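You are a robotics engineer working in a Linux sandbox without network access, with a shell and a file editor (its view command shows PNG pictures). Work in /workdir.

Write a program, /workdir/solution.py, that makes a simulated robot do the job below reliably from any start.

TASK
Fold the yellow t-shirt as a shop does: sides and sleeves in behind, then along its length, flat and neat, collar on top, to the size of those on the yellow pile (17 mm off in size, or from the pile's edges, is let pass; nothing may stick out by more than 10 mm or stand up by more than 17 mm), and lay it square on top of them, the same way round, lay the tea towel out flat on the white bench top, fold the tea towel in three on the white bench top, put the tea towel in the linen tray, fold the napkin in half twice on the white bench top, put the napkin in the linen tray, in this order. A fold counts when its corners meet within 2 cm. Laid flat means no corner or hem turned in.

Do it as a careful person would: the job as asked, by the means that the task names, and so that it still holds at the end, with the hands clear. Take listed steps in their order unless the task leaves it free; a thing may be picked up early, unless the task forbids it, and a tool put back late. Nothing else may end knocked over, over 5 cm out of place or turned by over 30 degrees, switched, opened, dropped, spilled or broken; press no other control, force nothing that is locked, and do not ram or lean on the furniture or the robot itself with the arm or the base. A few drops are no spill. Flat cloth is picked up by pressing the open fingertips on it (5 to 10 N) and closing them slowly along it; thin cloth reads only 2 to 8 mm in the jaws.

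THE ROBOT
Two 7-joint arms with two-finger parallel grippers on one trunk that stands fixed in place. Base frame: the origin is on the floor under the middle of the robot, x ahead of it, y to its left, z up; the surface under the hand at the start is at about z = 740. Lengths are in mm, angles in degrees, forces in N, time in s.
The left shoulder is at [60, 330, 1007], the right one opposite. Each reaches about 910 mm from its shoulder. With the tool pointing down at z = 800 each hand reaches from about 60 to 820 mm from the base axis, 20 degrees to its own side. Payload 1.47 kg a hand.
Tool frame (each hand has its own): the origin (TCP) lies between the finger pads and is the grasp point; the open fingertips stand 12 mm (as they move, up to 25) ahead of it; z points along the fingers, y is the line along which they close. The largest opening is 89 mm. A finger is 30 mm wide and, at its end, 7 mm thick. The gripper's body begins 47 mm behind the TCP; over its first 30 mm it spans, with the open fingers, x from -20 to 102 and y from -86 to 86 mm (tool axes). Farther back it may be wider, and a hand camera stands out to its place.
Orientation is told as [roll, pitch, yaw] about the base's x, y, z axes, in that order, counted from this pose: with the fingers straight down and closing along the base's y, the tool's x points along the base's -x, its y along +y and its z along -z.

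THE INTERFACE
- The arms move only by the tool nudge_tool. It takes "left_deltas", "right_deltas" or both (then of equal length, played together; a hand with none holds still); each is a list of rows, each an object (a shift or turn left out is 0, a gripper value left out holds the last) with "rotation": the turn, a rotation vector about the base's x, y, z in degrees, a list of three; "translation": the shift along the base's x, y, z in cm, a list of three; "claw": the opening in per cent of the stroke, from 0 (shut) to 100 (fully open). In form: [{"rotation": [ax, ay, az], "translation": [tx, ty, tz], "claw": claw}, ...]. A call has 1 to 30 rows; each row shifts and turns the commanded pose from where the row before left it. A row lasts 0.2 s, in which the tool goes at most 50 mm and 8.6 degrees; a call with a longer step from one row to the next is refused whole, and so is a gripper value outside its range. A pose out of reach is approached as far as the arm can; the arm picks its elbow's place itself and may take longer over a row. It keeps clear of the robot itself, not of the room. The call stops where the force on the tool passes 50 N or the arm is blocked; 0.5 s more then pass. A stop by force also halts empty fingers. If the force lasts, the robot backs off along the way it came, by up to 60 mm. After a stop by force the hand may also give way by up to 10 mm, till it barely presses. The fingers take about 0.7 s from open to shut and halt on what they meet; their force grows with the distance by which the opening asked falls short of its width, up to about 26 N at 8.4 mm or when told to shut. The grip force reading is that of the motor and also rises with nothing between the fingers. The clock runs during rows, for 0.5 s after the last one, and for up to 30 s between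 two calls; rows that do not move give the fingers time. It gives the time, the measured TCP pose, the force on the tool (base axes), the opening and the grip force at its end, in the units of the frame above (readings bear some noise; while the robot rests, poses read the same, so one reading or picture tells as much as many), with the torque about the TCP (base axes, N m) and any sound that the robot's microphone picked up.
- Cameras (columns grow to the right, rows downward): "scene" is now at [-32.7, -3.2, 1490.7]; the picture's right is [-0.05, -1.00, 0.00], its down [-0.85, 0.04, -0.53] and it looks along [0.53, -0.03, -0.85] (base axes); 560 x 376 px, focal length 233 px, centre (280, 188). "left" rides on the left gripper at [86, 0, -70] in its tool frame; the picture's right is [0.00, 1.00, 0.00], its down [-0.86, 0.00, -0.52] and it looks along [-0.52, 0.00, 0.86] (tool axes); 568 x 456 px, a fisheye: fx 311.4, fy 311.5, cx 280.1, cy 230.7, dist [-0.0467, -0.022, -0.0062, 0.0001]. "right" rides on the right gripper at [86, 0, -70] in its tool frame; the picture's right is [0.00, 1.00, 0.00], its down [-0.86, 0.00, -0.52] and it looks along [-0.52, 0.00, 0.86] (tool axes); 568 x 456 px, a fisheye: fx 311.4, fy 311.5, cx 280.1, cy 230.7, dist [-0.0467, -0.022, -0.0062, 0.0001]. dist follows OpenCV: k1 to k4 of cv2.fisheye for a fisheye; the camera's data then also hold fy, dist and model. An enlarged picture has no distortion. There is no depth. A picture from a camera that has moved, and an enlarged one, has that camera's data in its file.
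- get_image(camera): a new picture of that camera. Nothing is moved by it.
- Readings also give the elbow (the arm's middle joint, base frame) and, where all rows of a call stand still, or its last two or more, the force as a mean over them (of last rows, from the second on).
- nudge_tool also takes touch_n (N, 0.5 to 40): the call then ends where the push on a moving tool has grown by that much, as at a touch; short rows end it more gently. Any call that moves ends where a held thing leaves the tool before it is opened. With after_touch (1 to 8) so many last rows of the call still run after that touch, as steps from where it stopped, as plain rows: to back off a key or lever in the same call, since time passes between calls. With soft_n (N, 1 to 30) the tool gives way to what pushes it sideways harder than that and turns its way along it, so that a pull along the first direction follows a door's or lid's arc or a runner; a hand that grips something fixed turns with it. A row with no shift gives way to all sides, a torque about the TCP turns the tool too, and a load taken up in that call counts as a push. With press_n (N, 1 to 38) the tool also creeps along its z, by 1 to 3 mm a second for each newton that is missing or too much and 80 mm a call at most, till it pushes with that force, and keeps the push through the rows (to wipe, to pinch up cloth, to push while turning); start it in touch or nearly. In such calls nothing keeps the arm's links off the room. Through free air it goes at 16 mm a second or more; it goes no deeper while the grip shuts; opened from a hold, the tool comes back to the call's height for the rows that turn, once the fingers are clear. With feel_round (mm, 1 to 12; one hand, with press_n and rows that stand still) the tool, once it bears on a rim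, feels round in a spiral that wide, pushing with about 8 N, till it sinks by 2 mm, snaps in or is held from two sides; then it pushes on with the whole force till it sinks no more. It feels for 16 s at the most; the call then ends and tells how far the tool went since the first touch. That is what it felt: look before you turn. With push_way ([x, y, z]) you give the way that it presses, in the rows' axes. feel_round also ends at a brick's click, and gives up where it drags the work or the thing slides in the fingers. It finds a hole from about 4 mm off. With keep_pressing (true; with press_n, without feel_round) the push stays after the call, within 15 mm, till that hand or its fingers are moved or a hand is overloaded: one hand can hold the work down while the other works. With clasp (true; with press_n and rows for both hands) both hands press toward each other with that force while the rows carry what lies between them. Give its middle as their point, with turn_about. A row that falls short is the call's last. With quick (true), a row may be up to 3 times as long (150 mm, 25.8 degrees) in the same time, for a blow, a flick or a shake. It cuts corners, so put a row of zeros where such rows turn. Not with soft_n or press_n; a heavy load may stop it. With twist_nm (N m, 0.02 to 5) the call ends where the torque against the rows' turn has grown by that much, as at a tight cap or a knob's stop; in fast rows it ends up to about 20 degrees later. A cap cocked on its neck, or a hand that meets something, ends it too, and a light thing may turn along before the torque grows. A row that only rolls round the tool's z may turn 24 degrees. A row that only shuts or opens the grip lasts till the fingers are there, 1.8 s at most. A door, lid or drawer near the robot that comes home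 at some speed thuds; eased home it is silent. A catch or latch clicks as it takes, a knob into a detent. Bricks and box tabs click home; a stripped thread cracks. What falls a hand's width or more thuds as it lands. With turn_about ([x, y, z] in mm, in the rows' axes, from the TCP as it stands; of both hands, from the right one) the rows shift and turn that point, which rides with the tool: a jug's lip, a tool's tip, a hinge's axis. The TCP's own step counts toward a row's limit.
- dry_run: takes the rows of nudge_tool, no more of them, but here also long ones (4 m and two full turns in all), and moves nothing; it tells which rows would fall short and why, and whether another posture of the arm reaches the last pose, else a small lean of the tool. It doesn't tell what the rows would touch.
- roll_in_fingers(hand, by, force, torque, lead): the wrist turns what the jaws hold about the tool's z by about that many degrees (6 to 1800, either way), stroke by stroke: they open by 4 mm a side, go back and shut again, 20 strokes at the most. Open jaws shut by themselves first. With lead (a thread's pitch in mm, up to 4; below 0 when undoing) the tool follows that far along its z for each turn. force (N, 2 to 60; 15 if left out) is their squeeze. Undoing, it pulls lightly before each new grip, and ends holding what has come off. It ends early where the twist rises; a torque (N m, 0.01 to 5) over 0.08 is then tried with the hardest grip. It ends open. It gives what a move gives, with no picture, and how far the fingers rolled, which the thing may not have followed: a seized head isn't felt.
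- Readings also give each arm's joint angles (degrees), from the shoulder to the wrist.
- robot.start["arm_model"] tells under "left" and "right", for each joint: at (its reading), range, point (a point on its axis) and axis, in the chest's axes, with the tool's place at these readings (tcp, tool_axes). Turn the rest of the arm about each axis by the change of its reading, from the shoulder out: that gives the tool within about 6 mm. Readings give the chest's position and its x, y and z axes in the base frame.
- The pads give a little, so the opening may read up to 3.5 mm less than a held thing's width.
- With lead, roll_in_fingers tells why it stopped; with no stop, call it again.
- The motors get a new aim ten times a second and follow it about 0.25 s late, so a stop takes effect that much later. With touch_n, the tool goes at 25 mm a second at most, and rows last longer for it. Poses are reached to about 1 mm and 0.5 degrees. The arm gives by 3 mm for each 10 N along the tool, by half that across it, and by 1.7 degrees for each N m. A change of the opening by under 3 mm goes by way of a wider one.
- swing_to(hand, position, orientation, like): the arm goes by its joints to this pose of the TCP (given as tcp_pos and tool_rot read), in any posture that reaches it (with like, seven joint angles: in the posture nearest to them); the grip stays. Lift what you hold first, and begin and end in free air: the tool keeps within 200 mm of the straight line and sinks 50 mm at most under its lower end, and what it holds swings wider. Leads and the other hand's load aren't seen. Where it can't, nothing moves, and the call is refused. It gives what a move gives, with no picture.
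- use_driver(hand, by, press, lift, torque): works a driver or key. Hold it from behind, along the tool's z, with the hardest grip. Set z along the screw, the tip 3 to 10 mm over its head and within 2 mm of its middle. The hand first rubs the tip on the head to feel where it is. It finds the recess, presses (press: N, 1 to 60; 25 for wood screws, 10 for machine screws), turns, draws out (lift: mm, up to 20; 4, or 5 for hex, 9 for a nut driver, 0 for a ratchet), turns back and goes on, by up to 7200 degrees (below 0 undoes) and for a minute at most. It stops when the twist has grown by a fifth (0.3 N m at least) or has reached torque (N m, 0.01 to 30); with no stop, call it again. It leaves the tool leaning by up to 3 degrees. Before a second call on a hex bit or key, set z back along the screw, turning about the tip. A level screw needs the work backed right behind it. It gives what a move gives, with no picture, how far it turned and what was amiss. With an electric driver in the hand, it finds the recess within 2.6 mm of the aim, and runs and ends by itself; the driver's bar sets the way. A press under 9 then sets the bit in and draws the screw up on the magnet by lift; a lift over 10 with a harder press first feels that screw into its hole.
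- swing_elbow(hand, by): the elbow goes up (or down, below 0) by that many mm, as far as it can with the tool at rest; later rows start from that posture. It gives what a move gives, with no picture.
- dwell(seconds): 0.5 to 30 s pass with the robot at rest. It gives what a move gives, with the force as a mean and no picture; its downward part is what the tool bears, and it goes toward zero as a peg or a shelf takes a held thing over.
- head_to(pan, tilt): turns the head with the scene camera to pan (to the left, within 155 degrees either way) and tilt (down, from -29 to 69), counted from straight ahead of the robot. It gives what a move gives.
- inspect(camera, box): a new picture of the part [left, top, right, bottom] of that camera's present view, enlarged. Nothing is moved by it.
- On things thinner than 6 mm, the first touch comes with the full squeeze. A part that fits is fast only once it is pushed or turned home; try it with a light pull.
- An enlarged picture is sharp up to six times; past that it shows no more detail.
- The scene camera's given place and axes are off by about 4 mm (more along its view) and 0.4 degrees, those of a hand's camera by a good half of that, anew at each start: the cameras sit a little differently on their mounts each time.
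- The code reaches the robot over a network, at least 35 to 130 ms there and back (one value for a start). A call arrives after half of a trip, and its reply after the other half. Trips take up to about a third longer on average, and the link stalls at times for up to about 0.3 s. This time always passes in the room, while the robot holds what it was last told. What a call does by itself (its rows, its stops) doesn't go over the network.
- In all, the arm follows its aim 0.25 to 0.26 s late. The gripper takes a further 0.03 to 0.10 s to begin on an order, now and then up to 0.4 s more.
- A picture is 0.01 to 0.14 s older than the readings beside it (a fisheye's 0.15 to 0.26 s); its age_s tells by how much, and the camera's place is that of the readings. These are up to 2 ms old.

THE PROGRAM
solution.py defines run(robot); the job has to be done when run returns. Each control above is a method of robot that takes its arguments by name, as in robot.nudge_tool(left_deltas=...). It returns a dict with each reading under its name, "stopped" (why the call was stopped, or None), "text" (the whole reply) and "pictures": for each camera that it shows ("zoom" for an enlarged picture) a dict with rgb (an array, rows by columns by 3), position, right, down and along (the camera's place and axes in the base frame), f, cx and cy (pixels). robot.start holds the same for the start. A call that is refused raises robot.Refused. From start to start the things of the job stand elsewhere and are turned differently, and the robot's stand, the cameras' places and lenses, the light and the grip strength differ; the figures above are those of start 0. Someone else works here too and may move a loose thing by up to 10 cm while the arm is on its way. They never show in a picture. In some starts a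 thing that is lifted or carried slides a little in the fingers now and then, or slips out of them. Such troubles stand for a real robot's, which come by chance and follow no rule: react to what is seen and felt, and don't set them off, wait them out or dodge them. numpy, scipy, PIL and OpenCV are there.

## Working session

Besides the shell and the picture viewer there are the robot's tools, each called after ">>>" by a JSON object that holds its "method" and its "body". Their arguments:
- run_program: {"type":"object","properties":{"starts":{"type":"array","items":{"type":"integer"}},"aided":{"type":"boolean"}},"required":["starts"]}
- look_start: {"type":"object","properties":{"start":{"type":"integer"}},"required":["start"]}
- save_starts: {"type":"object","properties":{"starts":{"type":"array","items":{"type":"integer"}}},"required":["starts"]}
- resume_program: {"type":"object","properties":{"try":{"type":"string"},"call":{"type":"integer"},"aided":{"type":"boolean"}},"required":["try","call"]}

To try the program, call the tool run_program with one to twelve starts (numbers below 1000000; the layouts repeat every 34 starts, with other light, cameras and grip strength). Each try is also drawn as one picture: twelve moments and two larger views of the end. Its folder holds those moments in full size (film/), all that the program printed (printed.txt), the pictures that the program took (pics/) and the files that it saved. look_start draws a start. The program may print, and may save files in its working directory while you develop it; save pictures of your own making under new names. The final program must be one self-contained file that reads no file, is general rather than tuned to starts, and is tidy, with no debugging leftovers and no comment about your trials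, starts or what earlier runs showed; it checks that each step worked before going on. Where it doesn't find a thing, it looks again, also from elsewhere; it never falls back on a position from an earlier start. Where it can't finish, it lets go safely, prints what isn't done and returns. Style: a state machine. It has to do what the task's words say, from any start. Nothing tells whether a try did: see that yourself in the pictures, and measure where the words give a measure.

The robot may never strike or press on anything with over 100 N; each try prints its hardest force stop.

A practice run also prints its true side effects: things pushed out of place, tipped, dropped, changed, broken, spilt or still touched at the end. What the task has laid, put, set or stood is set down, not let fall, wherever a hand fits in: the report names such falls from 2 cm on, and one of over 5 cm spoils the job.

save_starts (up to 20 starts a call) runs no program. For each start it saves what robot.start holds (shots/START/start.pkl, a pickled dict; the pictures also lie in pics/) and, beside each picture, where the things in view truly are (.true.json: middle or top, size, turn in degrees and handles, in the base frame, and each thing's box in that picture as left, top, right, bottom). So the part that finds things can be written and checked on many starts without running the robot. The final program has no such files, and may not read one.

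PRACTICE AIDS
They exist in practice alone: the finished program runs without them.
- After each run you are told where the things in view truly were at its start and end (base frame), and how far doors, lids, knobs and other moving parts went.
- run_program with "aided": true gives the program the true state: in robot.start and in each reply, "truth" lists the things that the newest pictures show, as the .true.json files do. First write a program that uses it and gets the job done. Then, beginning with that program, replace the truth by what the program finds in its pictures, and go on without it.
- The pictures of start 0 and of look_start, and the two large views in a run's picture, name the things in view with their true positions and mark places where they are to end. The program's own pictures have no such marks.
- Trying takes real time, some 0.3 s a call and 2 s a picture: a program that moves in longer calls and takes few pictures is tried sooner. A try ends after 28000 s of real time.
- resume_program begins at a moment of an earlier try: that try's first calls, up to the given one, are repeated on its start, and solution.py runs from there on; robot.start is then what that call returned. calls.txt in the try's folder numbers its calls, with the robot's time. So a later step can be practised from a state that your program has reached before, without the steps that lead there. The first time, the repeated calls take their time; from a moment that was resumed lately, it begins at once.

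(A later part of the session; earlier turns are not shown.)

```bash
cd /workdir; cat src/b_vision.py src/c_cloth.py
```

```text
# ---------------------------------------------------------------- pictures

# Hue range (degrees) and least saturation in the plane of log(red/green) and log(green/blue).
COLOURS = {
    "yellow": (62, 100, 0.25),
    "wood": (33, 62, 0.2),
    "pink": (-50, 15, 0.11),
    "blue": (-165, -105, 0.15),
    "red": (-5, 35, 0.5),
    "purple": (-110, -45, 0.25),
}


class Picture:
    """A camera picture that knows where its pixels lie in the room."""

    def __init__(self, data, error=np.zeros(6)):
        self.data = data
        self.rgb = np.asarray(data["rgb"])
        self.position = np.asarray(data["position"], float) + error[:3]
        self.axes = Rotation.from_rotvec(error[3:], degrees=True).as_matrix() @ np.column_stack(
            [data["right"], data["down"], data["along"]])
        self.focal = np.array([data["f"], data.get("fy", data["f"])])
        self.centre = np.array([data["cx"], data["cy"]]) - 0.5
        self.angles = np.linspace(0, 1.15, 200)
        self.radii = np.tan(self.angles)
        if data.get("model") == "fisheye":
            self.radii = self.angles * np.polyval([*data["dist"][::-1], 1], self.angles ** 2)

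    def pixels(self, xy, height=0.0):
        xy = np.asarray(xy, float)
        sight = (np.concatenate([xy, np.full_like(xy[..., :1], BENCH_Z + height)], -1) - self.position) @ self.axes
        aside = np.linalg.norm(sight[..., :2], axis=-1, keepdims=True) + 1e-9
        radius = np.interp(np.arctan2(aside, sight[..., 2:]), self.angles, self.radii)
        return self.centre + self.focal * sight[..., :2] / aside * radius

    def places(self, pixels, height=0.0):
        """Where the rays through pixels meet the level plane at that height."""
        flat = (np.asarray(pixels, float) - self.centre) / self.focal
        radius = np.linalg.norm(flat, axis=-1, keepdims=True) + 1e-9
        angle = np.interp(radius, self.radii, self.angles)
        rays = np.concatenate([flat / radius * np.sin(angle), np.cos(angle)], -1) @ self.axes.T
        return self.position[:2] + rays[..., :2] * (BENCH_Z + height - self.position[2]) / np.minimum(rays[..., 2:], -0.05)

    def hide(self, box):
        """Blacks out a patch of the bench."""
        self.rgb = cv2.fillPoly(self.rgb.copy(), [self.pixels(box.rim()).round().astype(np.int32)], (0, 0, 0))

    def mask(self, colour):
        level = np.log(cv2.GaussianBlur(self.rgb.astype(np.float32), (0, 0), 0.8) + 8)
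        tint = level[..., :2] - level[..., 1:]
        white = (np.abs(tint).max(2) < 0.3) & (self.rgb.max(2) < 250) & (self.rgb.min(2) > 70)
        if white.any():
            tint -= np.median(tint[white], axis=0)
        low, high, saturation = COLOURS[colour]
        hue = np.degrees(np.arctan2(tint[..., 1], tint[..., 0]))
        found = (hue > low) & (hue < high) & (np.linalg.norm(tint, axis=2) > saturation) & (self.rgb.max(2) > 30)
        found = cv2.medianBlur(found.astype(np.uint8), 3)
        return cv2.morphologyEx(found, cv2.MORPH_CLOSE, np.ones((5, 5), np.uint8)) if self.focal[0] > 400 else found

    def outlines(self, colour, height=0.0, least=5000.0):
        """The outlines of that colour (or of several, as "wood blue") over the bench, the largest first."""
        masks = [self.mask(part) for part in colour.split()]
        mask = masks[0] if len(masks) == 1 else cv2.morphologyEx(np.max(masks, axis=0), cv2.MORPH_CLOSE, np.ones((9, 9), np.uint8))
        contours, _ = cv2.findContours(mask, cv2.RETR_EXTERNAL, cv2.CHAIN_APPROX_NONE)
        shapes = [Outline(self.places(contour[:, 0], height)) for contour in contours if len(contour) > 20]
        shapes = [shape for shape in shapes if shape.area > least and 150 < shape.middle[0] < 1100 and abs(shape.middle[1]) < 850]
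        return sorted(shapes, key=lambda shape: -shape.area)


class Outline:
    """A closed outline on a level plane."""

    def __init__(self, points):
        self.points = np.asarray(points, np.float32)
        moments = cv2.moments(self.points)
        self.area = moments["m00"]
        self.middle = np.array([moments["m10"], moments["m01"]]) / max(self.area, 1e-6)

    def outside(self, points):
        """How far the points lie outside it."""
        return -np.array([cv2.pointPolygonTest(self.points, (float(x), float(y)), True) for x, y in points])

    def extreme(self, direction):
        """Its farthest point that way."""
        return self.points[np.argmax(self.points @ unit(direction))].astype(float)

    def box(self, near=0.0):
        """The least rectangle round it, described along its axis that is nearest to a direction."""
        direction = nearest(cv2.minAreaRect(self.points)[2], near, 90)
        return self.extent(direction)

    def extent(self, direction):
        axes = np.column_stack([unit(direction), unit(direction + 90)])
        local = self.points @ axes
        return Box(axes @ (local.min(0) + local.max(0)) / 2, direction, *np.ptp(local, axis=0))

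    def edge(self, box, margin=20.0):
        """The box turned and shifted so that its near end lies along the outline's straight edge there."""
        for _ in range(3):
            local = box.local(self.points)
            own = local[(np.abs(local[:, 0] + box.long / 2) < margin) & (np.abs(local[:, 1]) < 0.4 * box.wide)]
            if len(own) < 10:
                break
            dx, dy, x, y = cv2.fitLine(own[:, ::-1].astype(np.float32), cv2.DIST_HUBER, 1.5, 0.01, 0.01).ravel()
            end, direction = box.at(y - x * dy / dx), box.direction - math.degrees(math.atan(dy / dx))
            box = Box(end + unit(direction) * box.long / 2, direction, box.long, box.wide)
        return box

    def span(self, box, start, stop):
        """The mean offsets of its right and left edge from the box's axis, over a stretch along it."""
        local = box.local(self.points)
        local = local[(local[:, 0] > start) & (local[:, 0] < stop)]
        middle = (local[:, 1].min() + local[:, 1].max()) / 2
        return float(np.median(local[local[:, 1] < middle, 1])), float(np.median(local[local[:, 1] > middle, 1]))

    def sides(self, box, margin=25.0):
        """The rectangle of straight lines fitted to the sides that lie near those of a box."""
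        for _ in range(3):
            local, slopes, weights, offsets = box.local(self.points), [], [], []
            for axis, sign in ((0, -1), (0, 1), (1, -1), (1, 1)):
                half = np.array([box.long, box.wide]) / 2
                own = local[(np.abs(local[:, axis] - sign * half[axis]) < margin) & (np.abs(local[:, 1 - axis]) < 0.8 * half[1 - axis])]
                if len(own) < 10:
                    return box
                dx, dy, x, y = cv2.fitLine(own[:, [1 - axis, axis]].astype(np.float32), cv2.DIST_HUBER, 1.5, 0.01, 0.01).ravel()
                slopes.append(math.degrees(math.atan(dy / dx)) * (1 if axis else -1))
                weights.append(half[1 - axis] ** 2)
                offsets.append(y - x * dy / dx)
            box = Box(box.at(sum(offsets[:2]) / 2, sum(offsets[2:]) / 2), box.direction + np.average(slopes, weights=weights),
                      offsets[1] - offsets[0], offsets[3] - offsets[2])
        return box


class Box:
    """A rectangle: long along its direction, wide across it."""

    def __init__(self, middle, direction, long, wide):
        self.middle, self.direction, self.long, self.wide = np.asarray(middle, float), float(direction), float(long), float(wide)

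    def at(self, along, left=0.0):
        return self.middle + unit(self.direction) * along + unit(self.direction + 90) * left

    def local(self, points):
        return (np.asarray(points) - self.middle) @ np.column_stack([unit(self.direction), unit(self.direction + 90)])

    def corners(self):
        """Near left, near right, far right, far left."""
        return np.array([self.at(along * self.long / 2, left * self.wide / 2) for along, left in ((-1, 1), (-1, -1), (1, -1), (1, 1))])

    def moved(self, middle, direction=None):
        return Box(middle, self.direction if direction is None else direction, self.long, self.wide)

    def grown(self, margin):
        return Box(self.middle, self.direction, self.long + 2 * margin, self.wide + 2 * margin)

    def toward(self, other, share):
        return self.moved(self.middle + (other.middle - self.middle) * share, self.direction + (other.direction - self.direction) * share)

    def rim(self, step=12.0):
        corners = self.corners()
        return np.concatenate([np.linspace(start, stop, math.ceil(length(stop - start) / step), endpoint=False)
                               for start, stop in zip(corners, np.roll(corners, -1, axis=0))])

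    def turned(self, quarters):
        size = (self.wide, self.long) if quarters % 2 else (self.long, self.wide)
        return Box(self.middle, nearest(self.direction + 90 * quarters), *size)


def scene_error(pairs):
    """The scene camera's shift and turn that make its outlines agree with those of the hand cameras.

    Each pair is (scene picture, its outline, the hand cameras' outlines of the same flat thing).
    """
    samples = [(picture, picture.pixels(outline.points[::max(1, len(outline.points) // 80)]), others)
               for picture, outline, others in pairs]
    steps = np.diag([0.5, 0.5, 0.5, 0.03, 0.03, 0.03])

    def misfit(error, limit):
        gaps = [np.mean([other.outside(Picture(picture.data, error).places(pixels)) for other in others], axis=0)
                for picture, pixels, others in samples]
        return np.r_[np.tanh(np.concatenate(gaps) / limit) * limit / 4, error / [4, 4, 6, 0.4, 0.4, 0.4]]

    def slopes(error, limit):
        here = misfit(error, limit)
        return np.column_stack([(misfit(error + step, limit) - here) / step.sum() for step in steps])

    error = np.zeros(6)
    for limit in (18, 3):
        error = least_squares(misfit, error + 0.01, slopes, x_scale=steps.sum(0) * 3, max_nfev=8, args=(limit,)).x
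    return error


class Eyes:
    """Takes pictures and finds things in them."""

    def __init__(self, arms):
        self.arms = arms
        self.error = np.zeros(6)
        self.last = None

    def take(self, camera="scene"):
        data = self.arms.call("get_image", camera=camera)["pictures"][camera]
        self.last = Picture(data, self.error) if camera == "scene" else Picture(data)
        return self.last

    def enlarge(self, picture, points, height, camera="scene"):
        """A new picture of the part of a view that holds these points."""
        pixels = picture.pixels(points, height)
        size = picture.rgb.shape[1::-1]
        low, high = np.clip(pixels.min(0), 0, np.subtract(size, 20)), np.clip(pixels.max(0), 20, size)
        data = self.arms.call("inspect", camera=camera, box=[int(edge) for edge in (*low, *high)])["pictures"]["zoom"]
        self.last = Picture(data, self.error) if camera == "scene" else Picture(data)
        return self.last

    def from_above(self, hand, xy, height, distance, heading=None):
        heading = bearing(xy - SHOULDER[hand][:2]) if heading is None else heading
        self.arms.swing(hand, viewpoint(hand, xy, height, heading, distance))
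        if self.arms.opening(hand) < 80:
            self.arms.open([hand], STROKE)
        return self.take(hand)

    def scan(self, colour, height=0.0, near=None):
        """The scene camera's outline of the largest thing of that colour, or of the one nearest to a place."""
        scene = self.take()
        rough = choose(scene.outlines(colour, height), near)
        if rough is None:
            return None
        return choose(self.enlarge(scene, rough.extent(0).grown(25).corners(), height).outlines(colour, height), rough.middle)

    def find(self, name, colour, height=0.0, near=None):
        """As scan, but with the hands out of the way, and with their cameras if need be."""
        self.arms.stow()
        outline = self.scan(colour, height, near)
        if outline is not None:
            return outline
        for hand, xy in (("left", (480, 0)), ("left", (600, 450)), ("right", (550, -400))):
            rough = choose(self.from_above(hand, np.array(xy), height, 450).outlines(colour, height), near)
            if rough is not None:
                rough = choose(self.from_above(hand, rough.middle, height, 450).outlines(colour, height), rough.middle)
            self.arms.stow()
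            if rough is not None:
                return rough
        raise Failed(f"the {name} is not in sight")

    def calibrate(self):
        """Corrects the scene camera by what the hand cameras see of the flat shirt and napkin."""
        pairs = []
        for name, colour, hand, headings, distance in (("t-shirt", "yellow", "left", (70, -110), 480),
                                                       ("napkin", "pink", "right", (90, -90), 400)):
            outline = self.find(name, colour)
            picture = self.last
            others = [choose(self.from_above(hand, outline.middle, 0, distance, heading).outlines(colour), outline.middle)
                      for heading in headings]
            others = [other for other in others if other is not None and length(other.middle - outline.middle) < 40]
            if others and picture.position[2] > 1400:
                pairs.append((picture, outline, others))
        if pairs:
            self.error = scene_error(pairs)

    def front_edge(self):
        """The x at which the bench top begins."""
        self.arms.stow()
        scene = self.take()
        xs = np.arange(430.0, 100.0, -2)
        pixels = scene.pixels(np.stack(np.meshgrid(xs, np.linspace(-90, 90, 13)), -1)).astype(np.float32)
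        red = np.median(cv2.remap(scene.rgb[..., 0], pixels[..., 0], pixels[..., 1], cv2.INTER_LINEAR), axis=0)
        return float(xs[np.argmax(red < 0.6 * np.median(red[:50]))] + 5)


def choose(outlines, near=None):
    """The first outline, or the one nearest to a place."""
    if near is not None:
        outlines = sorted((outline for outline in outlines if length(outline.middle - near) < 250),
                          key=lambda outline: length(outline.middle - near))
    return outlines[0] if outlines else None


# ---------------------------------------------------------------- handling cloth

PINCH_FORCE = 6.5


def pinch(arms, grips, opening, thickness=1.0, clear=3.0, tries=3, help_up=0.0, pace=9.0, drop=0.0, shove=0.0):
    """Pinches up cloth with each hand of grips = {hand: (xy, heading, tilt[, side])}; tells whether all hold it.

    The jaws close by pace a row. At the edge of a stack, the finger on that side (1 is the right) stays lower
    by drop, and with a shove of 1 it does all the closing. Where only one hand holds, it rises by help_up,
    so that the other finds a wrinkle to take.
    """
    def at(hand, height, width):
        xy, heading, tilt, side = (*grips[hand], 0)[:4]
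        return pose(hand, xy + unit(heading + 90) * side * shove * (opening - width) / 2, height, heading, tilt,
                    side * math.degrees(math.asin(drop / max(width + 7, 20))), opening)

    def above(height):
        return {hand: (*at(hand, height, opening), opening) for hand in grips}

    def closing(hand):
        widths = np.linspace(opening, 5 + 0.6 * thickness, max(1, round((opening - 4) / pace)) + 1)
        poses = [at(hand, 0, width) for width in widths]
        return [{"translation": [*(after[0] - before[0])[:2] / 10, -0.01], "claw": claw(width),
                 "rotation": Rotation.from_matrix(after[1] @ before[1].T).as_rotvec(degrees=True).tolist()}
                for before, after, width in zip(poses, poses[1:], widths[1:])]

    for hand, goal in above(70).items():
        if length(arms.position(hand) - goal[0]) > 120:
            arms.swing(hand, goal)
    for attempt in range(tries):
        arms.move([above(35 if attempt else 70)], rest=2)
        arms.move([above(thickness + clear)], speed=130, rest=2)
        arms.play({hand: [STILL] * (6 + int(clear // 3)) + closing(hand) + [{"translation": [0, 0, -0.01]}] for hand in grips},
                  press_n=PINCH_FORCE)
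        arms.play({hand: [STILL, {"claw": 0}, STILL] for hand in grips}, press_n=2.5)
        holding = [hand for hand in grips if arms.opening(hand) >= HELD]
        grips = {hand: grip for hand, grip in grips.items() if hand not in holding}
        if not grips:
            return True
        arms.move([{hand: (arms.position(hand) + [0, 0, 6], None, 22) for hand in grips}], rest=1)
        if holding and help_up and attempt < tries - 1:
            arms.shift(holding, (0, 0, help_up), speed=100)
            help_up, opening = 0, min(opening, 44)
    return False


def rub(arms, hand, route, height, force, heading=None, speed=60):
    """Slides a thing through a route of (place, direction), with the open fingertips pressed on it."""
    far, facing = max(route, key=lambda step: length(step[0] - SHOULDER[hand][:2]))
    heading = bearing(far - SHOULDER[hand][:2]) if heading is None else facing + heading
    axes = pose(hand, far, height + 30, heading, opening=STROKE)[1]

    def at(xy, direction, z):
        turned = Rotation.from_euler("z", direction - facing, degrees=True).as_matrix() @ axes
        return np.array([xy[0], xy[1], z]) - turned[:, 2] * tip_ahead(STROKE), turned, STROKE

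    arms.swing(hand, at(*route[0], BENCH_Z + height + 70))
    arms.move([{hand: at(*route[0], BENCH_Z + height + 8 + 15 * abs(axes[2, 0]))}], rest=2)
    arms.shift([hand], (0, 0, -height - 20), touch_n=min(force, 3.0))
    if force > 3:
        arms.play({hand: [STILL] * 5}, press_n=force, push_way=[0, 0, -1])
    z = arms.tip(hand)[2]
    arms.move([{hand: at(*step, z)[:2]} for step in route[1:]], speed=speed, turn=15, press_n=force, push_way=[0, 0, -1])
    arms.shift([hand], (0, 0, 70), speed=150)


def withdraw(arms, hands=HANDS, apart=70):
    arms.shift(hands, (0, apart, 60), speed=240)
    arms.stow(hands)


class Ridge:
    """A line of cloth, pinched up by one hand or two, that is to be laid over in some direction.

    Each hand has (its place to the left of the ridge's middle, its heading from that direction, its tilt).
    """

    def __init__(self, arms, **hands):
        self.arms, self.hands = arms, hands

    def poses(self, middle, direction, height, roll=0.0, opening=3.0):
        """A roll leans the hands forward, so that the fingers trail."""
        return {hand: pose(hand, middle + unit(direction + 90) * left, height, direction + heading, tilt,
                           roll * np.sign(heading), opening) for hand, (left, heading, tilt) in self.hands.items()}

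    def pinch(self, middle, direction, opening, **options):
        return pinch(self.arms, {hand: (middle + unit(direction + 90) * left, direction + heading, tilt, np.sign(heading))
                                 for hand, (left, heading, tilt) in self.hands.items()}, opening, **options)

    def held(self):
        return all(self.arms.opening(hand) >= HELD for hand in self.hands)

    def tauten(self, middle, direction, height, most, force):
        """Draws the hands apart, each by that much at most, till the cloth pulls with that force."""
        self.hands = {hand: (left + np.sign(left) * most, *rest) for hand, (left, *rest) in self.hands.items()}
        self.carry([(middle, direction, height)], touch_n=force)
        self.hands = {hand: ((self.arms.tip(hand)[:2] - middle) @ unit(direction + 90) - np.sign(left) * 4, *rest)
                      for hand, (left, *rest) in self.hands.items()}

    def carry(self, steps, **options):
        """Goes through steps of (middle, direction, height[, roll])."""
        return self.arms.move([self.poses(*step) for step in steps], **options)

    def sweep(self, origin, direction, steps, **options):
        """Goes through steps of (distance from the origin, height[, roll])."""
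        return self.carry([(origin + unit(direction) * ahead, direction, *rest) for ahead, *rest in steps], **options)

    def lay(self, end, direction, hang, height, roll, floor=0.0, drag=30.0, speed=130):
        """Lays the hanging cloth out so that it trails behind the ridge, which comes to rest at the end."""
        start = -hang - drag
        self.sweep(end, direction, [(start - 10, floor + hang + 30, roll)], speed=150)
        self.sweep(end, direction, [(start + 15, floor + hang - 15, roll), (22 - hang, floor + hang - 22, roll),
                                    (-45, max(height, floor + 45), roll), (0, height, roll)], speed=speed)

    def release(self, end, direction, height, roll, opening=24.0, ahead=25.0):
        poses = self.poses(end, direction, height, roll, opening)
        self.arms.move([{hand: (*goal, opening) for hand, goal in poses.items()}], rest=2)
        self.sweep(end, direction, [(ahead, height + 20, roll, opening), (1.3 * ahead, height + 90, roll / 2, opening)], speed=180)
```

```bash
cd /workdir; cat src/d_shirt.py
```

```text
# ---------------------------------------------------------------- the t-shirt

PILE_HEIGHT = 42.0
BENCH_DEPTH = 740.0
SIDE_FOLD = 84.0            # from the shirt's centre line to the middle of each side fold
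SIDE_TAPER = {1: 2.7, -1: 1.8}      # the folds close in toward the collar, where the sleeves push them out
HEM_SHARE = 0.468           # the share of the shirt's length that goes underneath
FOLD_INSET = 17.0           # from the sides to the hands on the cross fold
FOLD_OPENING = 60.0
FOLD_ROLL = 48.0
FOLD_TOE = 8.0
FOLD_DRAG = 15.0
FOLD_SPEED = 80.0
FOLD_HANG = 195.0           # how far the shirt hangs below the fingertips
GRIP_BEHIND = 96.0          # from the folded shirt's middle back to the fingertips on the fold
LIFT_SPEED = 150.0
PAT_AHEAD = 72.0
PAT_IN = 0.0
PRINT_BEHIND = 33.0         # from the folded shirt's middle back to its two outer flowers

# The ridge's way for each side, as (distance outward, height, roll): up and in, then down and out.
TUCKS = {1: ([(-30, 60), (-140, 180)], [(30, 24, 20), (55, 10, 20)]),
         -1: ([(-25, 60), (-70, 130), (-145, 168)], [(-100, 140), (-45, 83, 15), (-8, 21, 30), (10, 10, 30)])}


def shirt_frame(outline):
    """The box round the unfolded length of the shirt, with its near end on the hem."""
    frame = outline.extent(0)
    right, left = outline.span(frame, 40 - frame.long / 2, 200 - frame.long / 2)
    frame = outline.edge(Box(frame.at(0, (right + left) / 2), 0, frame.long, left - right))
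    right, left = outline.span(frame, 40 - frame.long / 2, 200 - frame.long / 2)
    long = outline.extent(frame.direction).long
    return Box(frame.at((long - frame.long) / 2, (right + left) / 2), frame.direction, long, left - right)


def tuck_side(arms, frame, side):
    """Folds the side and sleeve beyond the fold line in behind the shirt."""
    middle = frame.at(210 - frame.long / 2, side * SIDE_FOLD)
    outward = frame.direction + (90 - SIDE_TAPER[side]) * side
    near, far = ("right", "left") if middle[1] - 65 * side > 0 else ("left", "right")
    ridge = Ridge(arms, **{near: (175 * side, -90 * side, 0), far: (-175 * side, -90 * side, 0)})
    held = ridge.pinch(middle, outward, 32, thickness=4, clear=6)
    if held:
        up, down = TUCKS[side]
        ridge.sweep(middle, outward, up, speed=150)
        ridge.sweep(middle, outward, down, speed=120)
        ahead, height, roll = down[-1]
        ridge.release(middle + unit(outward) * ahead, outward, height - 6, roll, opening=31)
    else:
        ridge.release(middle, outward, 4, 0, ahead=0)
    arms.stow((near, far) if side * SIDE[near] < 0 else (far, near))
    return held


def flowers(picture, near, height):
    """The middle of the shirt's two outer flowers and the direction of its collar, or None."""
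    red, purple = (choose(picture.outlines(colour, height, 120), near) for colour in ("red", "purple"))
    if red is None or purple is None or not 35 < length(red.middle - purple.middle) < 85:
        return None
    return (red.middle + purple.middle) / 2, bearing(red.middle - purple.middle) - 90


def find_pile(eyes, shirt, guess=None):
    """The box of the pile's top, directed toward the collar."""
    if guess is None:
        eyes.arms.stow()
        places = [outline.middle for outline in eyes.take().outlines("yellow", PILE_HEIGHT - 15)
                  if length(outline.middle - shirt.middle) > 200] + [np.array([720.0, -330.0])]
    else:
        places = [guess.middle]
    for xy in places:
        for _ in range(3):
            picture = eyes.from_above("right", xy, PILE_HEIGHT, 300)
            picture.hide(shirt.grown(4))
            outline = choose(picture.outlines("yellow", PILE_HEIGHT - 10), xy)
            if outline is None:
                break
            if length(outline.middle - xy) < 25:
                red = choose(picture.outlines("red", PILE_HEIGHT, 120), outline.middle)
                box = outline.box(0 if red is None else bearing(red.middle - outline.middle) - 135)
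                if 190 < box.long < 250 and 155 < box.wide < 210:
                    return Box(box.middle, nearest(box.direction), box.long, box.wide)
            xy = outline.middle
    raise Failed("the pile is not in sight")


def room(box, obstacles):
    """The least gap between a box and some points."""
    return float((np.abs(box.local(obstacles)) - [box.long / 2, box.wide / 2]).max(1).min())


def room_along(route, obstacles):
    return min(room(start.toward(stop, share), obstacles)
               for start, stop in zip(route, route[1:]) for share in np.linspace(0, 1, 12))


def route_out(pile, obstacles):
    """Boxes that lead the pile, clear of other things, to where both hands can lay the shirt on it."""
    def strain(box):
        axes = orient(box.direction + 90, -FOLD_TOE, -FOLD_ROLL)
        tips = np.r_[box.at(box.long / 2 + FOLD_DRAG, 70), BENCH_Z + PILE_HEIGHT + FOLD_HANG + 35]
        return max(0.0, wrist_distance("left", tips - axes[:, 2] * tip_ahead(0), axes) - WRIST_REACH)

    ends = [pile.moved((x, y), direction) for x in range(540, 780, 15) for y in range(-380, 0, 8) for direction in range(-12, 9, 4)]
    gaps = [room(end, obstacles) for end in ends]
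    costs = [strain(end) + 1.5 * max(0.0, 38 - gap) + length(end.middle - pile.middle) / 12 + max(0.0, 620 - end.middle[0]) / 8
             + abs(end.direction - pile.direction) / 3 if gap > 16 else np.inf for end, gap in zip(ends, gaps)]
    for index in np.argsort(costs)[:min(400, np.isfinite(costs).sum())]:
        end, least = ends[index], min(room(pile, obstacles), gaps[index], 32) - 3
        for out, back in ((0, 0), (0, 50), (20, 50), (0, 100), (30, 100), (30, 150), (30, 200)):
            route = [pile, pile.moved(pile.middle + [out, 0]), end.moved(end.at(back)), end]
            if room_along(route, obstacles) >= least:
                return route
    raise Failed("there is no free way to bring the pile within reach")


def route_home(pile, home, obstacles):
    """Boxes that lead the pile forward, to the right and forward again, back to its place."""
    least = min(room(pile, obstacles), room(home, obstacles), 28) - 3
    turn, options = home.direction - pile.direction, []
    for first in range(0, 240, 15):
        for last in range(-30, 240, 15):
            start, stop = pile.at(first), home.at(-last)
            across = length(stop - start)
            total = max(first + across + max(last, 0), 6 * abs(turn), 1.0)
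            route = [pile, pile.moved(start, pile.direction + turn * first / total),
                     pile.moved(stop, pile.direction + turn * (first + across) / total), home]
            slant = abs(nearest(bearing(stop - start) + 90 - (route[1].direction + route[2].direction) / 2, 0, 180))
            cost = (slant * min(1.0, across / 40) + max(0.0, start[0] - 720, stop[0] - 720) / 4 + max(0, -last)
                    + 4 * (first > 0) + 4 * (last > 0))
            options.append((cost, route if last > 0 else route[:3]))
    options.sort(key=lambda option: option[0])
    return next((route for _, route in options if room_along(route, obstacles) >= least), options[0][1])


def draw_pile(arms, route):
    """Slides the bare pile along a route by pressing on its top."""
    rub(arms, "right", [(box.at(-20), box.direction) for box in route], PILE_HEIGHT, 9.0)


def push_pile(arms, start, stop):
    """Pushes the pile from one box to another with the open fingertips, low down on the side that trails."""
    ahead, left = start.toward(stop, 0.5).local(stop.middle)
    if ahead > abs(left):
        spot, away, heading, tilt = np.array([-start.long / 2 - 8, -start.long / 2 * left / ahead]), np.array([-1, 0]), 0, 35
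    else:
        side = -np.sign(left)
        spot, away = np.array([-start.wide / 2 * ahead / abs(left), side * (start.wide / 2 + 18)]), np.array([0, side])
        heading, tilt = 90 * side, 0
    spot = np.where(away == 0, np.clip(spot, -35, 35), spot)

    def at(share, gap, height):
        box = start.toward(stop, share)
        return {"right": (*pose("right", box.at(*spot + away * gap), height, box.direction + heading, tilt, 0, STROKE), STROKE)}

    arms.swing("right", at(0, 35, 130)["right"])
    arms.move([at(0, 35, 90)], rest=1)
    if arms.move([at(0, 35, 4)], touch_n=6) is None:
        arms.move([at(share, 0, 4) for share in np.linspace(0, 1, 6)], speed=60, turn=15)
        arms.move([at(1, 25, 4)])
    arms.shift(["right"], (0, 0, 120))


def fold_onto_pile(arms, frame, pile):
    """Folds the narrowed shirt across and lays it on the pile."""
    middle, toward_hem = frame.at((HEM_SHARE - 0.5) * frame.long), frame.direction + 180
    grip = max(frame.wide / 2 - FOLD_INSET, 66.0)
    ridge = Ridge(arms, left=(-grip, -90, 0), right=(grip, 90, 0))
    if not ridge.pinch(middle, toward_hem, FOLD_OPENING, thickness=8, clear=14):
        ridge.release(middle, toward_hem, 8, 0, ahead=0)
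        withdraw(arms)
        return False
    ridge = Ridge(arms, left=(-grip, -90, -FOLD_TOE), right=(grip, 90, -FOLD_TOE))
    ridge.sweep(middle, toward_hem, [(-25, 60, 10), (-90, 150, 25), (-150, 240, 40), (-160, 275, FOLD_ROLL)], speed=LIFT_SPEED)
    end, forward = pile.at(-GRIP_BEHIND), pile.direction + 180
    ridge.lay(end, forward, FOLD_HANG, PILE_HEIGHT + 8, FOLD_ROLL, floor=PILE_HEIGHT, drag=FOLD_DRAG, speed=FOLD_SPEED)
    ridge.release(end, forward, PILE_HEIGHT - 4, FOLD_ROLL, opening=30, ahead=35)
    return True


def pat_fold(arms, pile):
    """Presses the cross fold flat."""
    ridge = Ridge(arms, left=(-62, -90, -5), right=(62, 90, -5))
    ridge.sweep(pile.at(-85), pile.direction + 180, [(0, PILE_HEIGHT + 90, 0, 30), (0, PILE_HEIGHT + 35, 0, 30)])
    arms.shift(HANDS, (0, 0, -33), touch_n=5)
    arms.shift(HANDS, (0, 0, 70), (0, 70, 90))


def pat_shoulders(arms, pile):
    """Pats the shoulders in flush with the pile's sides, with the backs of the shut fingers."""
    def at(gap, height):
        return {hand: (*pose(hand, pile.at(PAT_AHEAD, SIDE[hand] * (pile.wide / 2 + 11 + gap)), height, pile.direction, 15), 0)
                for hand in HANDS}

    for hand, goal in at(60, 130).items():
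        arms.swing(hand, goal)
    arms.move([at(55, 100), at(55, 25)])
    arms.move([at(0, 25), at(-PAT_IN, PILE_HEIGHT + 4)] if PAT_IN else [at(0, 25)], speed=50, rest=1)
    arms.move([at(25, PILE_HEIGHT + 8), at(70, 130)], speed=120)


def find_stack(eyes, guess):
    """The box of the pile with the shirt on it."""
    picture = eyes.from_above("right", guess.middle, PILE_HEIGHT, 320)
    outline = choose(picture.outlines("yellow", PILE_HEIGHT + 20), guess.middle)
    if outline is None:
        raise Failed("the pile is not in sight")
    box = outline.box(guess.direction)
    return guess.moved(box.middle, box.direction)


def return_pile(arms, eyes, pile, home, obstacles):
    """Pushes the pile back to its place, leg by leg; tells whether it got there."""
    goals = [home.moved(home.middle + [ahead, 0]) for ahead in (0, 8, 16, 24)]
    goal = next((goal for goal in goals if room(goal, obstacles) > 30), goals[-1])
    for _ in range(7):
        if length(pile.middle - home.middle) < 30 and abs(pile.direction - home.direction) < 16:
            return True
        stop = next((box for box in route_home(pile, goal, obstacles) if length(box.middle - pile.middle) > 14), None)
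        if stop is None:
            break
        push_pile(arms, pile, stop)
        pile = find_stack(eyes, stop)
    return length(pile.middle - home.middle) < 42 and abs(pile.direction - home.direction) < 26
```

```bash
cd /workdir; cat src/e_linen.py src/f_napkin.py
```

```text
# ---------------------------------------------------------------- the tea towel

TOWEL_LONG, TOWEL_WIDE = 435.0, 290.0
CORNER_IN = 18.0
APEX_IN, APEX_OPENING = 14.0, 50.0
SPREAD_ROLL, SPREAD_HEIGHT, SPREAD_OPENING = -12.0, 22.0, 40.0
THIRD_AT = 298.0            # from the towel's near end to the ridge that is laid on that end
THIRD_INSET = 22.0
THIRD_OPENING = 60.0
THIRD_LIFT, THIRD_LATE, THIRD_END = 60.0, 88.0, -18.0
THIRD_ROLL = 30.0
EDGE_IN, EDGE_OPENING, EDGE_ROLL, EDGE_DROP, EDGE_TILT, EDGE_PACE = 20.0, 64.0, 0.0, 3.5, 0.0, 4.5
TRAY_RIM = 30.0


def pull_apart(arms, heap, lane):
    """Stretches the towel between two opposite corners and lays it down as a triangle.

    The right hand keeps its corner.
    """
    near, far = heap.extreme(-135) + unit(42) * CORNER_IN, heap.extreme(60) - unit(45) * 41
    if not (pinch(arms, {"right": (near, -45, 0)}, 56) and pinch(arms, {"left": (far, -45, 0)}, 60, clear=14)):
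        return False
    arms.move([{"right": pose("right", near + [17, -62], 135, -45), "left": pose("left", far + [10, -48], 135, -45)}])
    ridge, middle = Ridge(arms, left=(195, 0, 0), right=(-195, 0, 0)), np.array([450.0, lane + 15])
    ridge.carry([(middle, 0, 315)])
    ridge.tauten(middle, 0, 315, 70, 2.0)
    ridge.sweep(middle, 0, [(170, 285), (90, 195), (-60, 45), (-110, 5)], speed=150)
    held = ridge.held()
    arms.open(["left"], 45)
    arms.shift(["left"], (0, 0, 130))
    arms.stow(["left"])
    return held


def hang_and_lay(arms, triangle, start):
    """Takes the corner next to the held one, lets the towel hang from both and lays it out from the start on."""
    held, apex = arms.tip("right")[:2], triangle.extreme(-20)
    direction = bearing(apex - held) - 90
    spot = apex + unit(direction - 135) * APEX_IN
    if not (0.7 < length(spot - held) / TOWEL_WIDE < 1.05 and pinch(arms, {"left": (spot, direction - 45, 0)}, APEX_OPENING)):
        return False
    half, middle = min(length(spot - held), TOWEL_WIDE - 40) / 2, (spot + held) / 2
    ridge = Ridge(arms, left=(half, -45, 0), right=(-half, 45, 0))
    ridge.carry([(middle, direction, 120), ((middle + start) / 2 + [40, 0], direction / 2, 330), (start, 0, TOWEL_LONG + 50)])
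    ridge.tauten(start, 0, TOWEL_LONG + 50, 30, 1.5)
    held, end = ridge.held(), TOWEL_LONG + 45
    ridge.sweep(start, 0, [(70, TOWEL_LONG - 25), (110, TOWEL_LONG - 45), (end - 220, 230), (end - 70, 70, SPREAD_ROLL / 2),
                           (end, SPREAD_HEIGHT, SPREAD_ROLL)], speed=160)
    arms.open(HANDS, SPREAD_OPENING)
    arms.shift(HANDS, (0, 0, 20), (0, 15, 100), speed=130)
    return held


def flat_box(outline, long, wide):
    """The box of a cloth of that size that lies flat, or None."""
    box = outline.sides(outline.box())
    box = box if (box.long > box.wide) == (long > wide) or long == wide else box.turned(1)
    fits = abs(box.long - long) < 20 and abs(box.wide - wide) < 20
    return box if fits and outline.outside(box.corners()).max() < 20 else None


def fold_in_three(arms, box):
    """Pinches up the line at two thirds and lays it on the near end, so that the thirds lie in a Z."""
    toward, end = box.direction + 180, box.at(-box.long / 2)
    middle, grip = box.at(THIRD_AT - box.long / 2), box.wide / 2 - THIRD_INSET
    ridge = Ridge(arms, left=(-grip, -90, 0), right=(grip, 90, 0))
    held = ridge.pinch(middle, toward, THIRD_OPENING, help_up=25)
    if held:
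        ridge.sweep(end, toward, [(20 - THIRD_AT, 50), (-170, THIRD_LIFT), (-70, THIRD_LATE, THIRD_ROLL / 2),
                                  (THIRD_END - 12, THIRD_LATE / 2, THIRD_ROLL), (THIRD_END, 6, THIRD_ROLL)], speed=130)
        ridge.release(end + unit(toward) * THIRD_END, toward, 5, THIRD_ROLL)
    else:
        ridge.sweep(middle, toward, [(0, 4)])
        ridge.release(middle, toward, 4, 0, ahead=0)
    withdraw(arms, apart=0)
    return held


def find_tray(eyes, guess=None, colours="wood"):
    """The box of the tray's rim, directed across it and away from the left shoulder, or as the guess is."""
    if guess is None:
        eyes.arms.stow()
        places = [outline.middle for outline in eyes.take().outlines("wood", TRAY_RIM) if outline.middle[1] > 200]
    else:
        places = [guess.middle]
    for xy in places[:2] + [np.array([700.0, 540.0])]:
        for _ in range(3):
            outline = choose(eyes.from_above("left", xy, TRAY_RIM, 400).outlines(colours, TRAY_RIM - 1), xy)
            if outline is None:
                break
            box = outline.box()
            box = box if box.long < box.wide else box.turned(1)
            if length(box.middle - xy) < 40 and 170 < box.long < 250 and 300 < box.wide < 400:
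                near = bearing(box.middle - SHOULDER["left"][:2]) if guess is None else guess.direction
                return box.moved(box.middle, nearest(box.direction, near, 180))
            xy = box.middle
    raise Failed("the linen tray is not in sight")


def tray_route(home, parked):
    """Boxes that lead the tray away from the walls, turn it and bring it across the bench."""
    pivot = np.array([parked.middle[0], np.clip(home.middle[1] - 60, parked.middle[1] + 330, parked.middle[1] + 420)])
    turns = np.linspace(home.direction, parked.direction, math.ceil(abs(home.direction - parked.direction) / 12) + 1)
    return [home] + [home.moved(pivot, direction) for direction in turns] + [parked]


def slide_tray(arms, route):
    """Takes the tray by its near side and slides it along a route; tells whether it was held all the way."""
    home = max(route, key=lambda box: box.middle[1])
    aside = np.clip(home.local(SHOULDER["left"][:2])[1] / 4, -110, 110) * (length(home.at(-home.long / 2) - SHOULDER["left"][:2]) > 660)
    turn = 90 if home.direction < 15 else -90

    def at(box, height):
        return {"left": pose("left", box.at(3 - box.long / 2, aside), height, box.direction + turn)}

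    arms.swing("left", at(route[0], 110)["left"])
    arms.move([{"left": (*at(route[0], TRAY_RIM + 14)["left"], 26)}], rest=3)
    held = arms.move([at(route[0], 13)], touch_n=5) is None
    if held:
        arms.play({"left": [{"claw": 0}]})
        held = arms.opening("left") > 2 and arms.move([at(box, 13) for box in route[1:]], speed=110, turn=25, rest=1) is None
        arms.open(["left"], 22)
    arms.shift(["left"], (0, 0, 100))
    return held


def carry_towel(arms, box, tray):
    """Takes the folded towel by its far fold, which holds all layers, and lays it in the tray."""
    spot, hang = box.at(box.long / 2 - EDGE_IN), box.long - EDGE_IN - EDGE_OPENING / 2
    grip = box.wide / 2 - THIRD_INSET - 3
    ridge = Ridge(arms, left=(grip, 90, EDGE_TILT), right=(-grip, -90, EDGE_TILT))
    held = ridge.pinch(spot, box.direction, EDGE_OPENING, thickness=2, clear=10, pace=EDGE_PACE, drop=EDGE_DROP)
    if held:
        end = tray.at(hang + 20 - box.long / 2)
        ridge.sweep(spot, box.direction, [(-10, 50), (-40, hang + 45)], speed=130)
        ridge.lay(end, tray.direction, hang, 11, EDGE_ROLL, floor=10, drag=20, speed=100)
        held = ridge.held()
        ridge.release(end, tray.direction, 10, EDGE_ROLL, ahead=25)
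    else:
        ridge.release(spot, box.direction, 5, 0, ahead=0)
    withdraw(arms)
    return held
# ---------------------------------------------------------------- the napkin

NAPKIN_SIZE = 270.0
SLIDE_AHEAD = 85.0
HALF_INSET = 22.0
HALF_OPENING = 72.0
HALF_ROLL, HALF_DRAG, HALF_BIAS = 48.0, 35.0, 0.0
QUARTER_TILTS, QUARTER_INSETS = (-30.0, -10.0), (25.0, 22.0)
QUARTER_OPENING, QUARTER_LIFT, QUARTER_DRAG, QUARTER_ROLL, QUARTER_BIAS = 56.0, 28.0, 50.0, 45.0, 0.0
CREASE_IN, CREASE_OPENING, CREASE_ROLL, CREASE_DROP, CREASE_DRAG, CREASE_SHOVE = 24.0, 40.0, 30.0, 3.0, 30.0, 1.0


def out_of_reach(box):
    """How far the napkin has to go to the left for the left hand to stand upright on its hem."""
    axes = orient(box.direction - 90)
    tips = np.r_[box.at(0, box.wide / 2 - HALF_INSET), BENCH_Z] - axes[:, 2] * tip_ahead(0)
    return next(left for left in range(0, 600, 5) if wrist_distance("left", tips + [0, left, 0], axes) <= WRIST_REACH)


def slide_napkin(arms, box, left):
    rub(arms, "right", [(step.at(0, SLIDE_AHEAD), step.direction) for step in (box, box.moved(box.middle + [0, left]))],
        0, 2.0, heading=-90)


def fold_in_half(arms, box, end):
    """Lifts the napkin by its middle line and lays it down double, with the crease on the left at the end."""
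    grip, hang = box.wide / 2 - HALF_INSET, (box.long - HALF_OPENING) / 2 + 6
    ridge, middle = Ridge(arms, left=(grip, -90, 0), right=(-grip, -90, 0)), box.at(HALF_BIAS)
    held = ridge.pinch(middle, box.direction, HALF_OPENING, help_up=45)
    if held:
        ridge.carry([(middle, box.direction, 50), (middle + [0, 20], box.direction, hang + 100),
                     ((middle + end) / 2, 45, hang + 110), (end - [0, hang + HALF_DRAG], 90, hang + 70)], speed=160)
        ridge.lay(end, 90, hang, 4, HALF_ROLL, drag=HALF_DRAG)
        held = ridge.held()
        ridge.release(end, 90, 3, HALF_ROLL)
    else:
        ridge.sweep(middle, box.direction, [(0, 4)])
        ridge.release(middle, box.direction, 4, 0, ahead=0)
    withdraw(arms)
    return held


def fold_in_quarters(arms, box):
    """Folds the halved napkin across, so that the second crease lies on the far side.

    The left hand lifts the first crease a little, so that both layers arch up for the right hand.
    """
    middle, hang = box.at(QUARTER_BIAS), (box.long - QUARTER_OPENING) / 2 + 6
    left, right = (box.wide / 2 - QUARTER_INSETS[0], 90, QUARTER_TILTS[0]), (QUARTER_INSETS[1] - box.wide / 2, -90, QUARTER_TILTS[1])
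    ridge = Ridge(arms, left=left, right=right)
    arms.swing("right", Ridge(arms, right=(right[0] - 90, *right[1:])).poses(middle, box.direction, 80)["right"])
    held = Ridge(arms, left=left).pinch(middle, box.direction, QUARTER_OPENING, thickness=2, clear=8)
    if held:
        arms.shift(["left"], (0, 0, QUARTER_LIFT), speed=100)
        held = Ridge(arms, right=right).pinch(middle, box.direction, QUARTER_OPENING, thickness=2, clear=5)
    if held:
        end = box.at(30)
        ridge.sweep(middle, box.direction, [(0, 50), (-20, hang + 45)], speed=130)
        ridge.lay(end, box.direction, hang, 6, QUARTER_ROLL, drag=QUARTER_DRAG)
        held = ridge.held()
        ridge.release(end, box.direction, 5, QUARTER_ROLL)
    else:
        ridge.sweep(middle, box.direction, [(0, 4)])
        ridge.release(middle, box.direction, 4, 0, ahead=0)
    withdraw(arms)
    return held


def carry_napkin(arms, box, tray, floor=12.0):
    """Takes the folded napkin by its second crease, which holds all layers, and lays it on the towel."""
    spot, hang = box.at(box.long / 2 - CREASE_IN + CREASE_OPENING / 2), box.long - CREASE_IN + 8
    ridge = Ridge(arms, left=(0, 90, 0))
    held = ridge.pinch(spot, box.direction, CREASE_OPENING, thickness=2, clear=14, pace=4.5, drop=CREASE_DROP, shove=CREASE_SHOVE)
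    if held:
        end = tray.at(hang / 2 + 5)
        ridge.sweep(spot, box.direction, [(-20, 50), (-50, hang + 70)], speed=130)
        ridge.lay(end, tray.direction, hang, floor + 7, CREASE_ROLL, floor=floor, drag=CREASE_DRAG, speed=100)
        held = ridge.held()
        ridge.release(end, tray.direction, floor + 6, CREASE_ROLL, ahead=15)
    else:
        ridge.release(spot, box.direction, 5, 0, ahead=0)
    withdraw(arms, ["left"])
    return held
```

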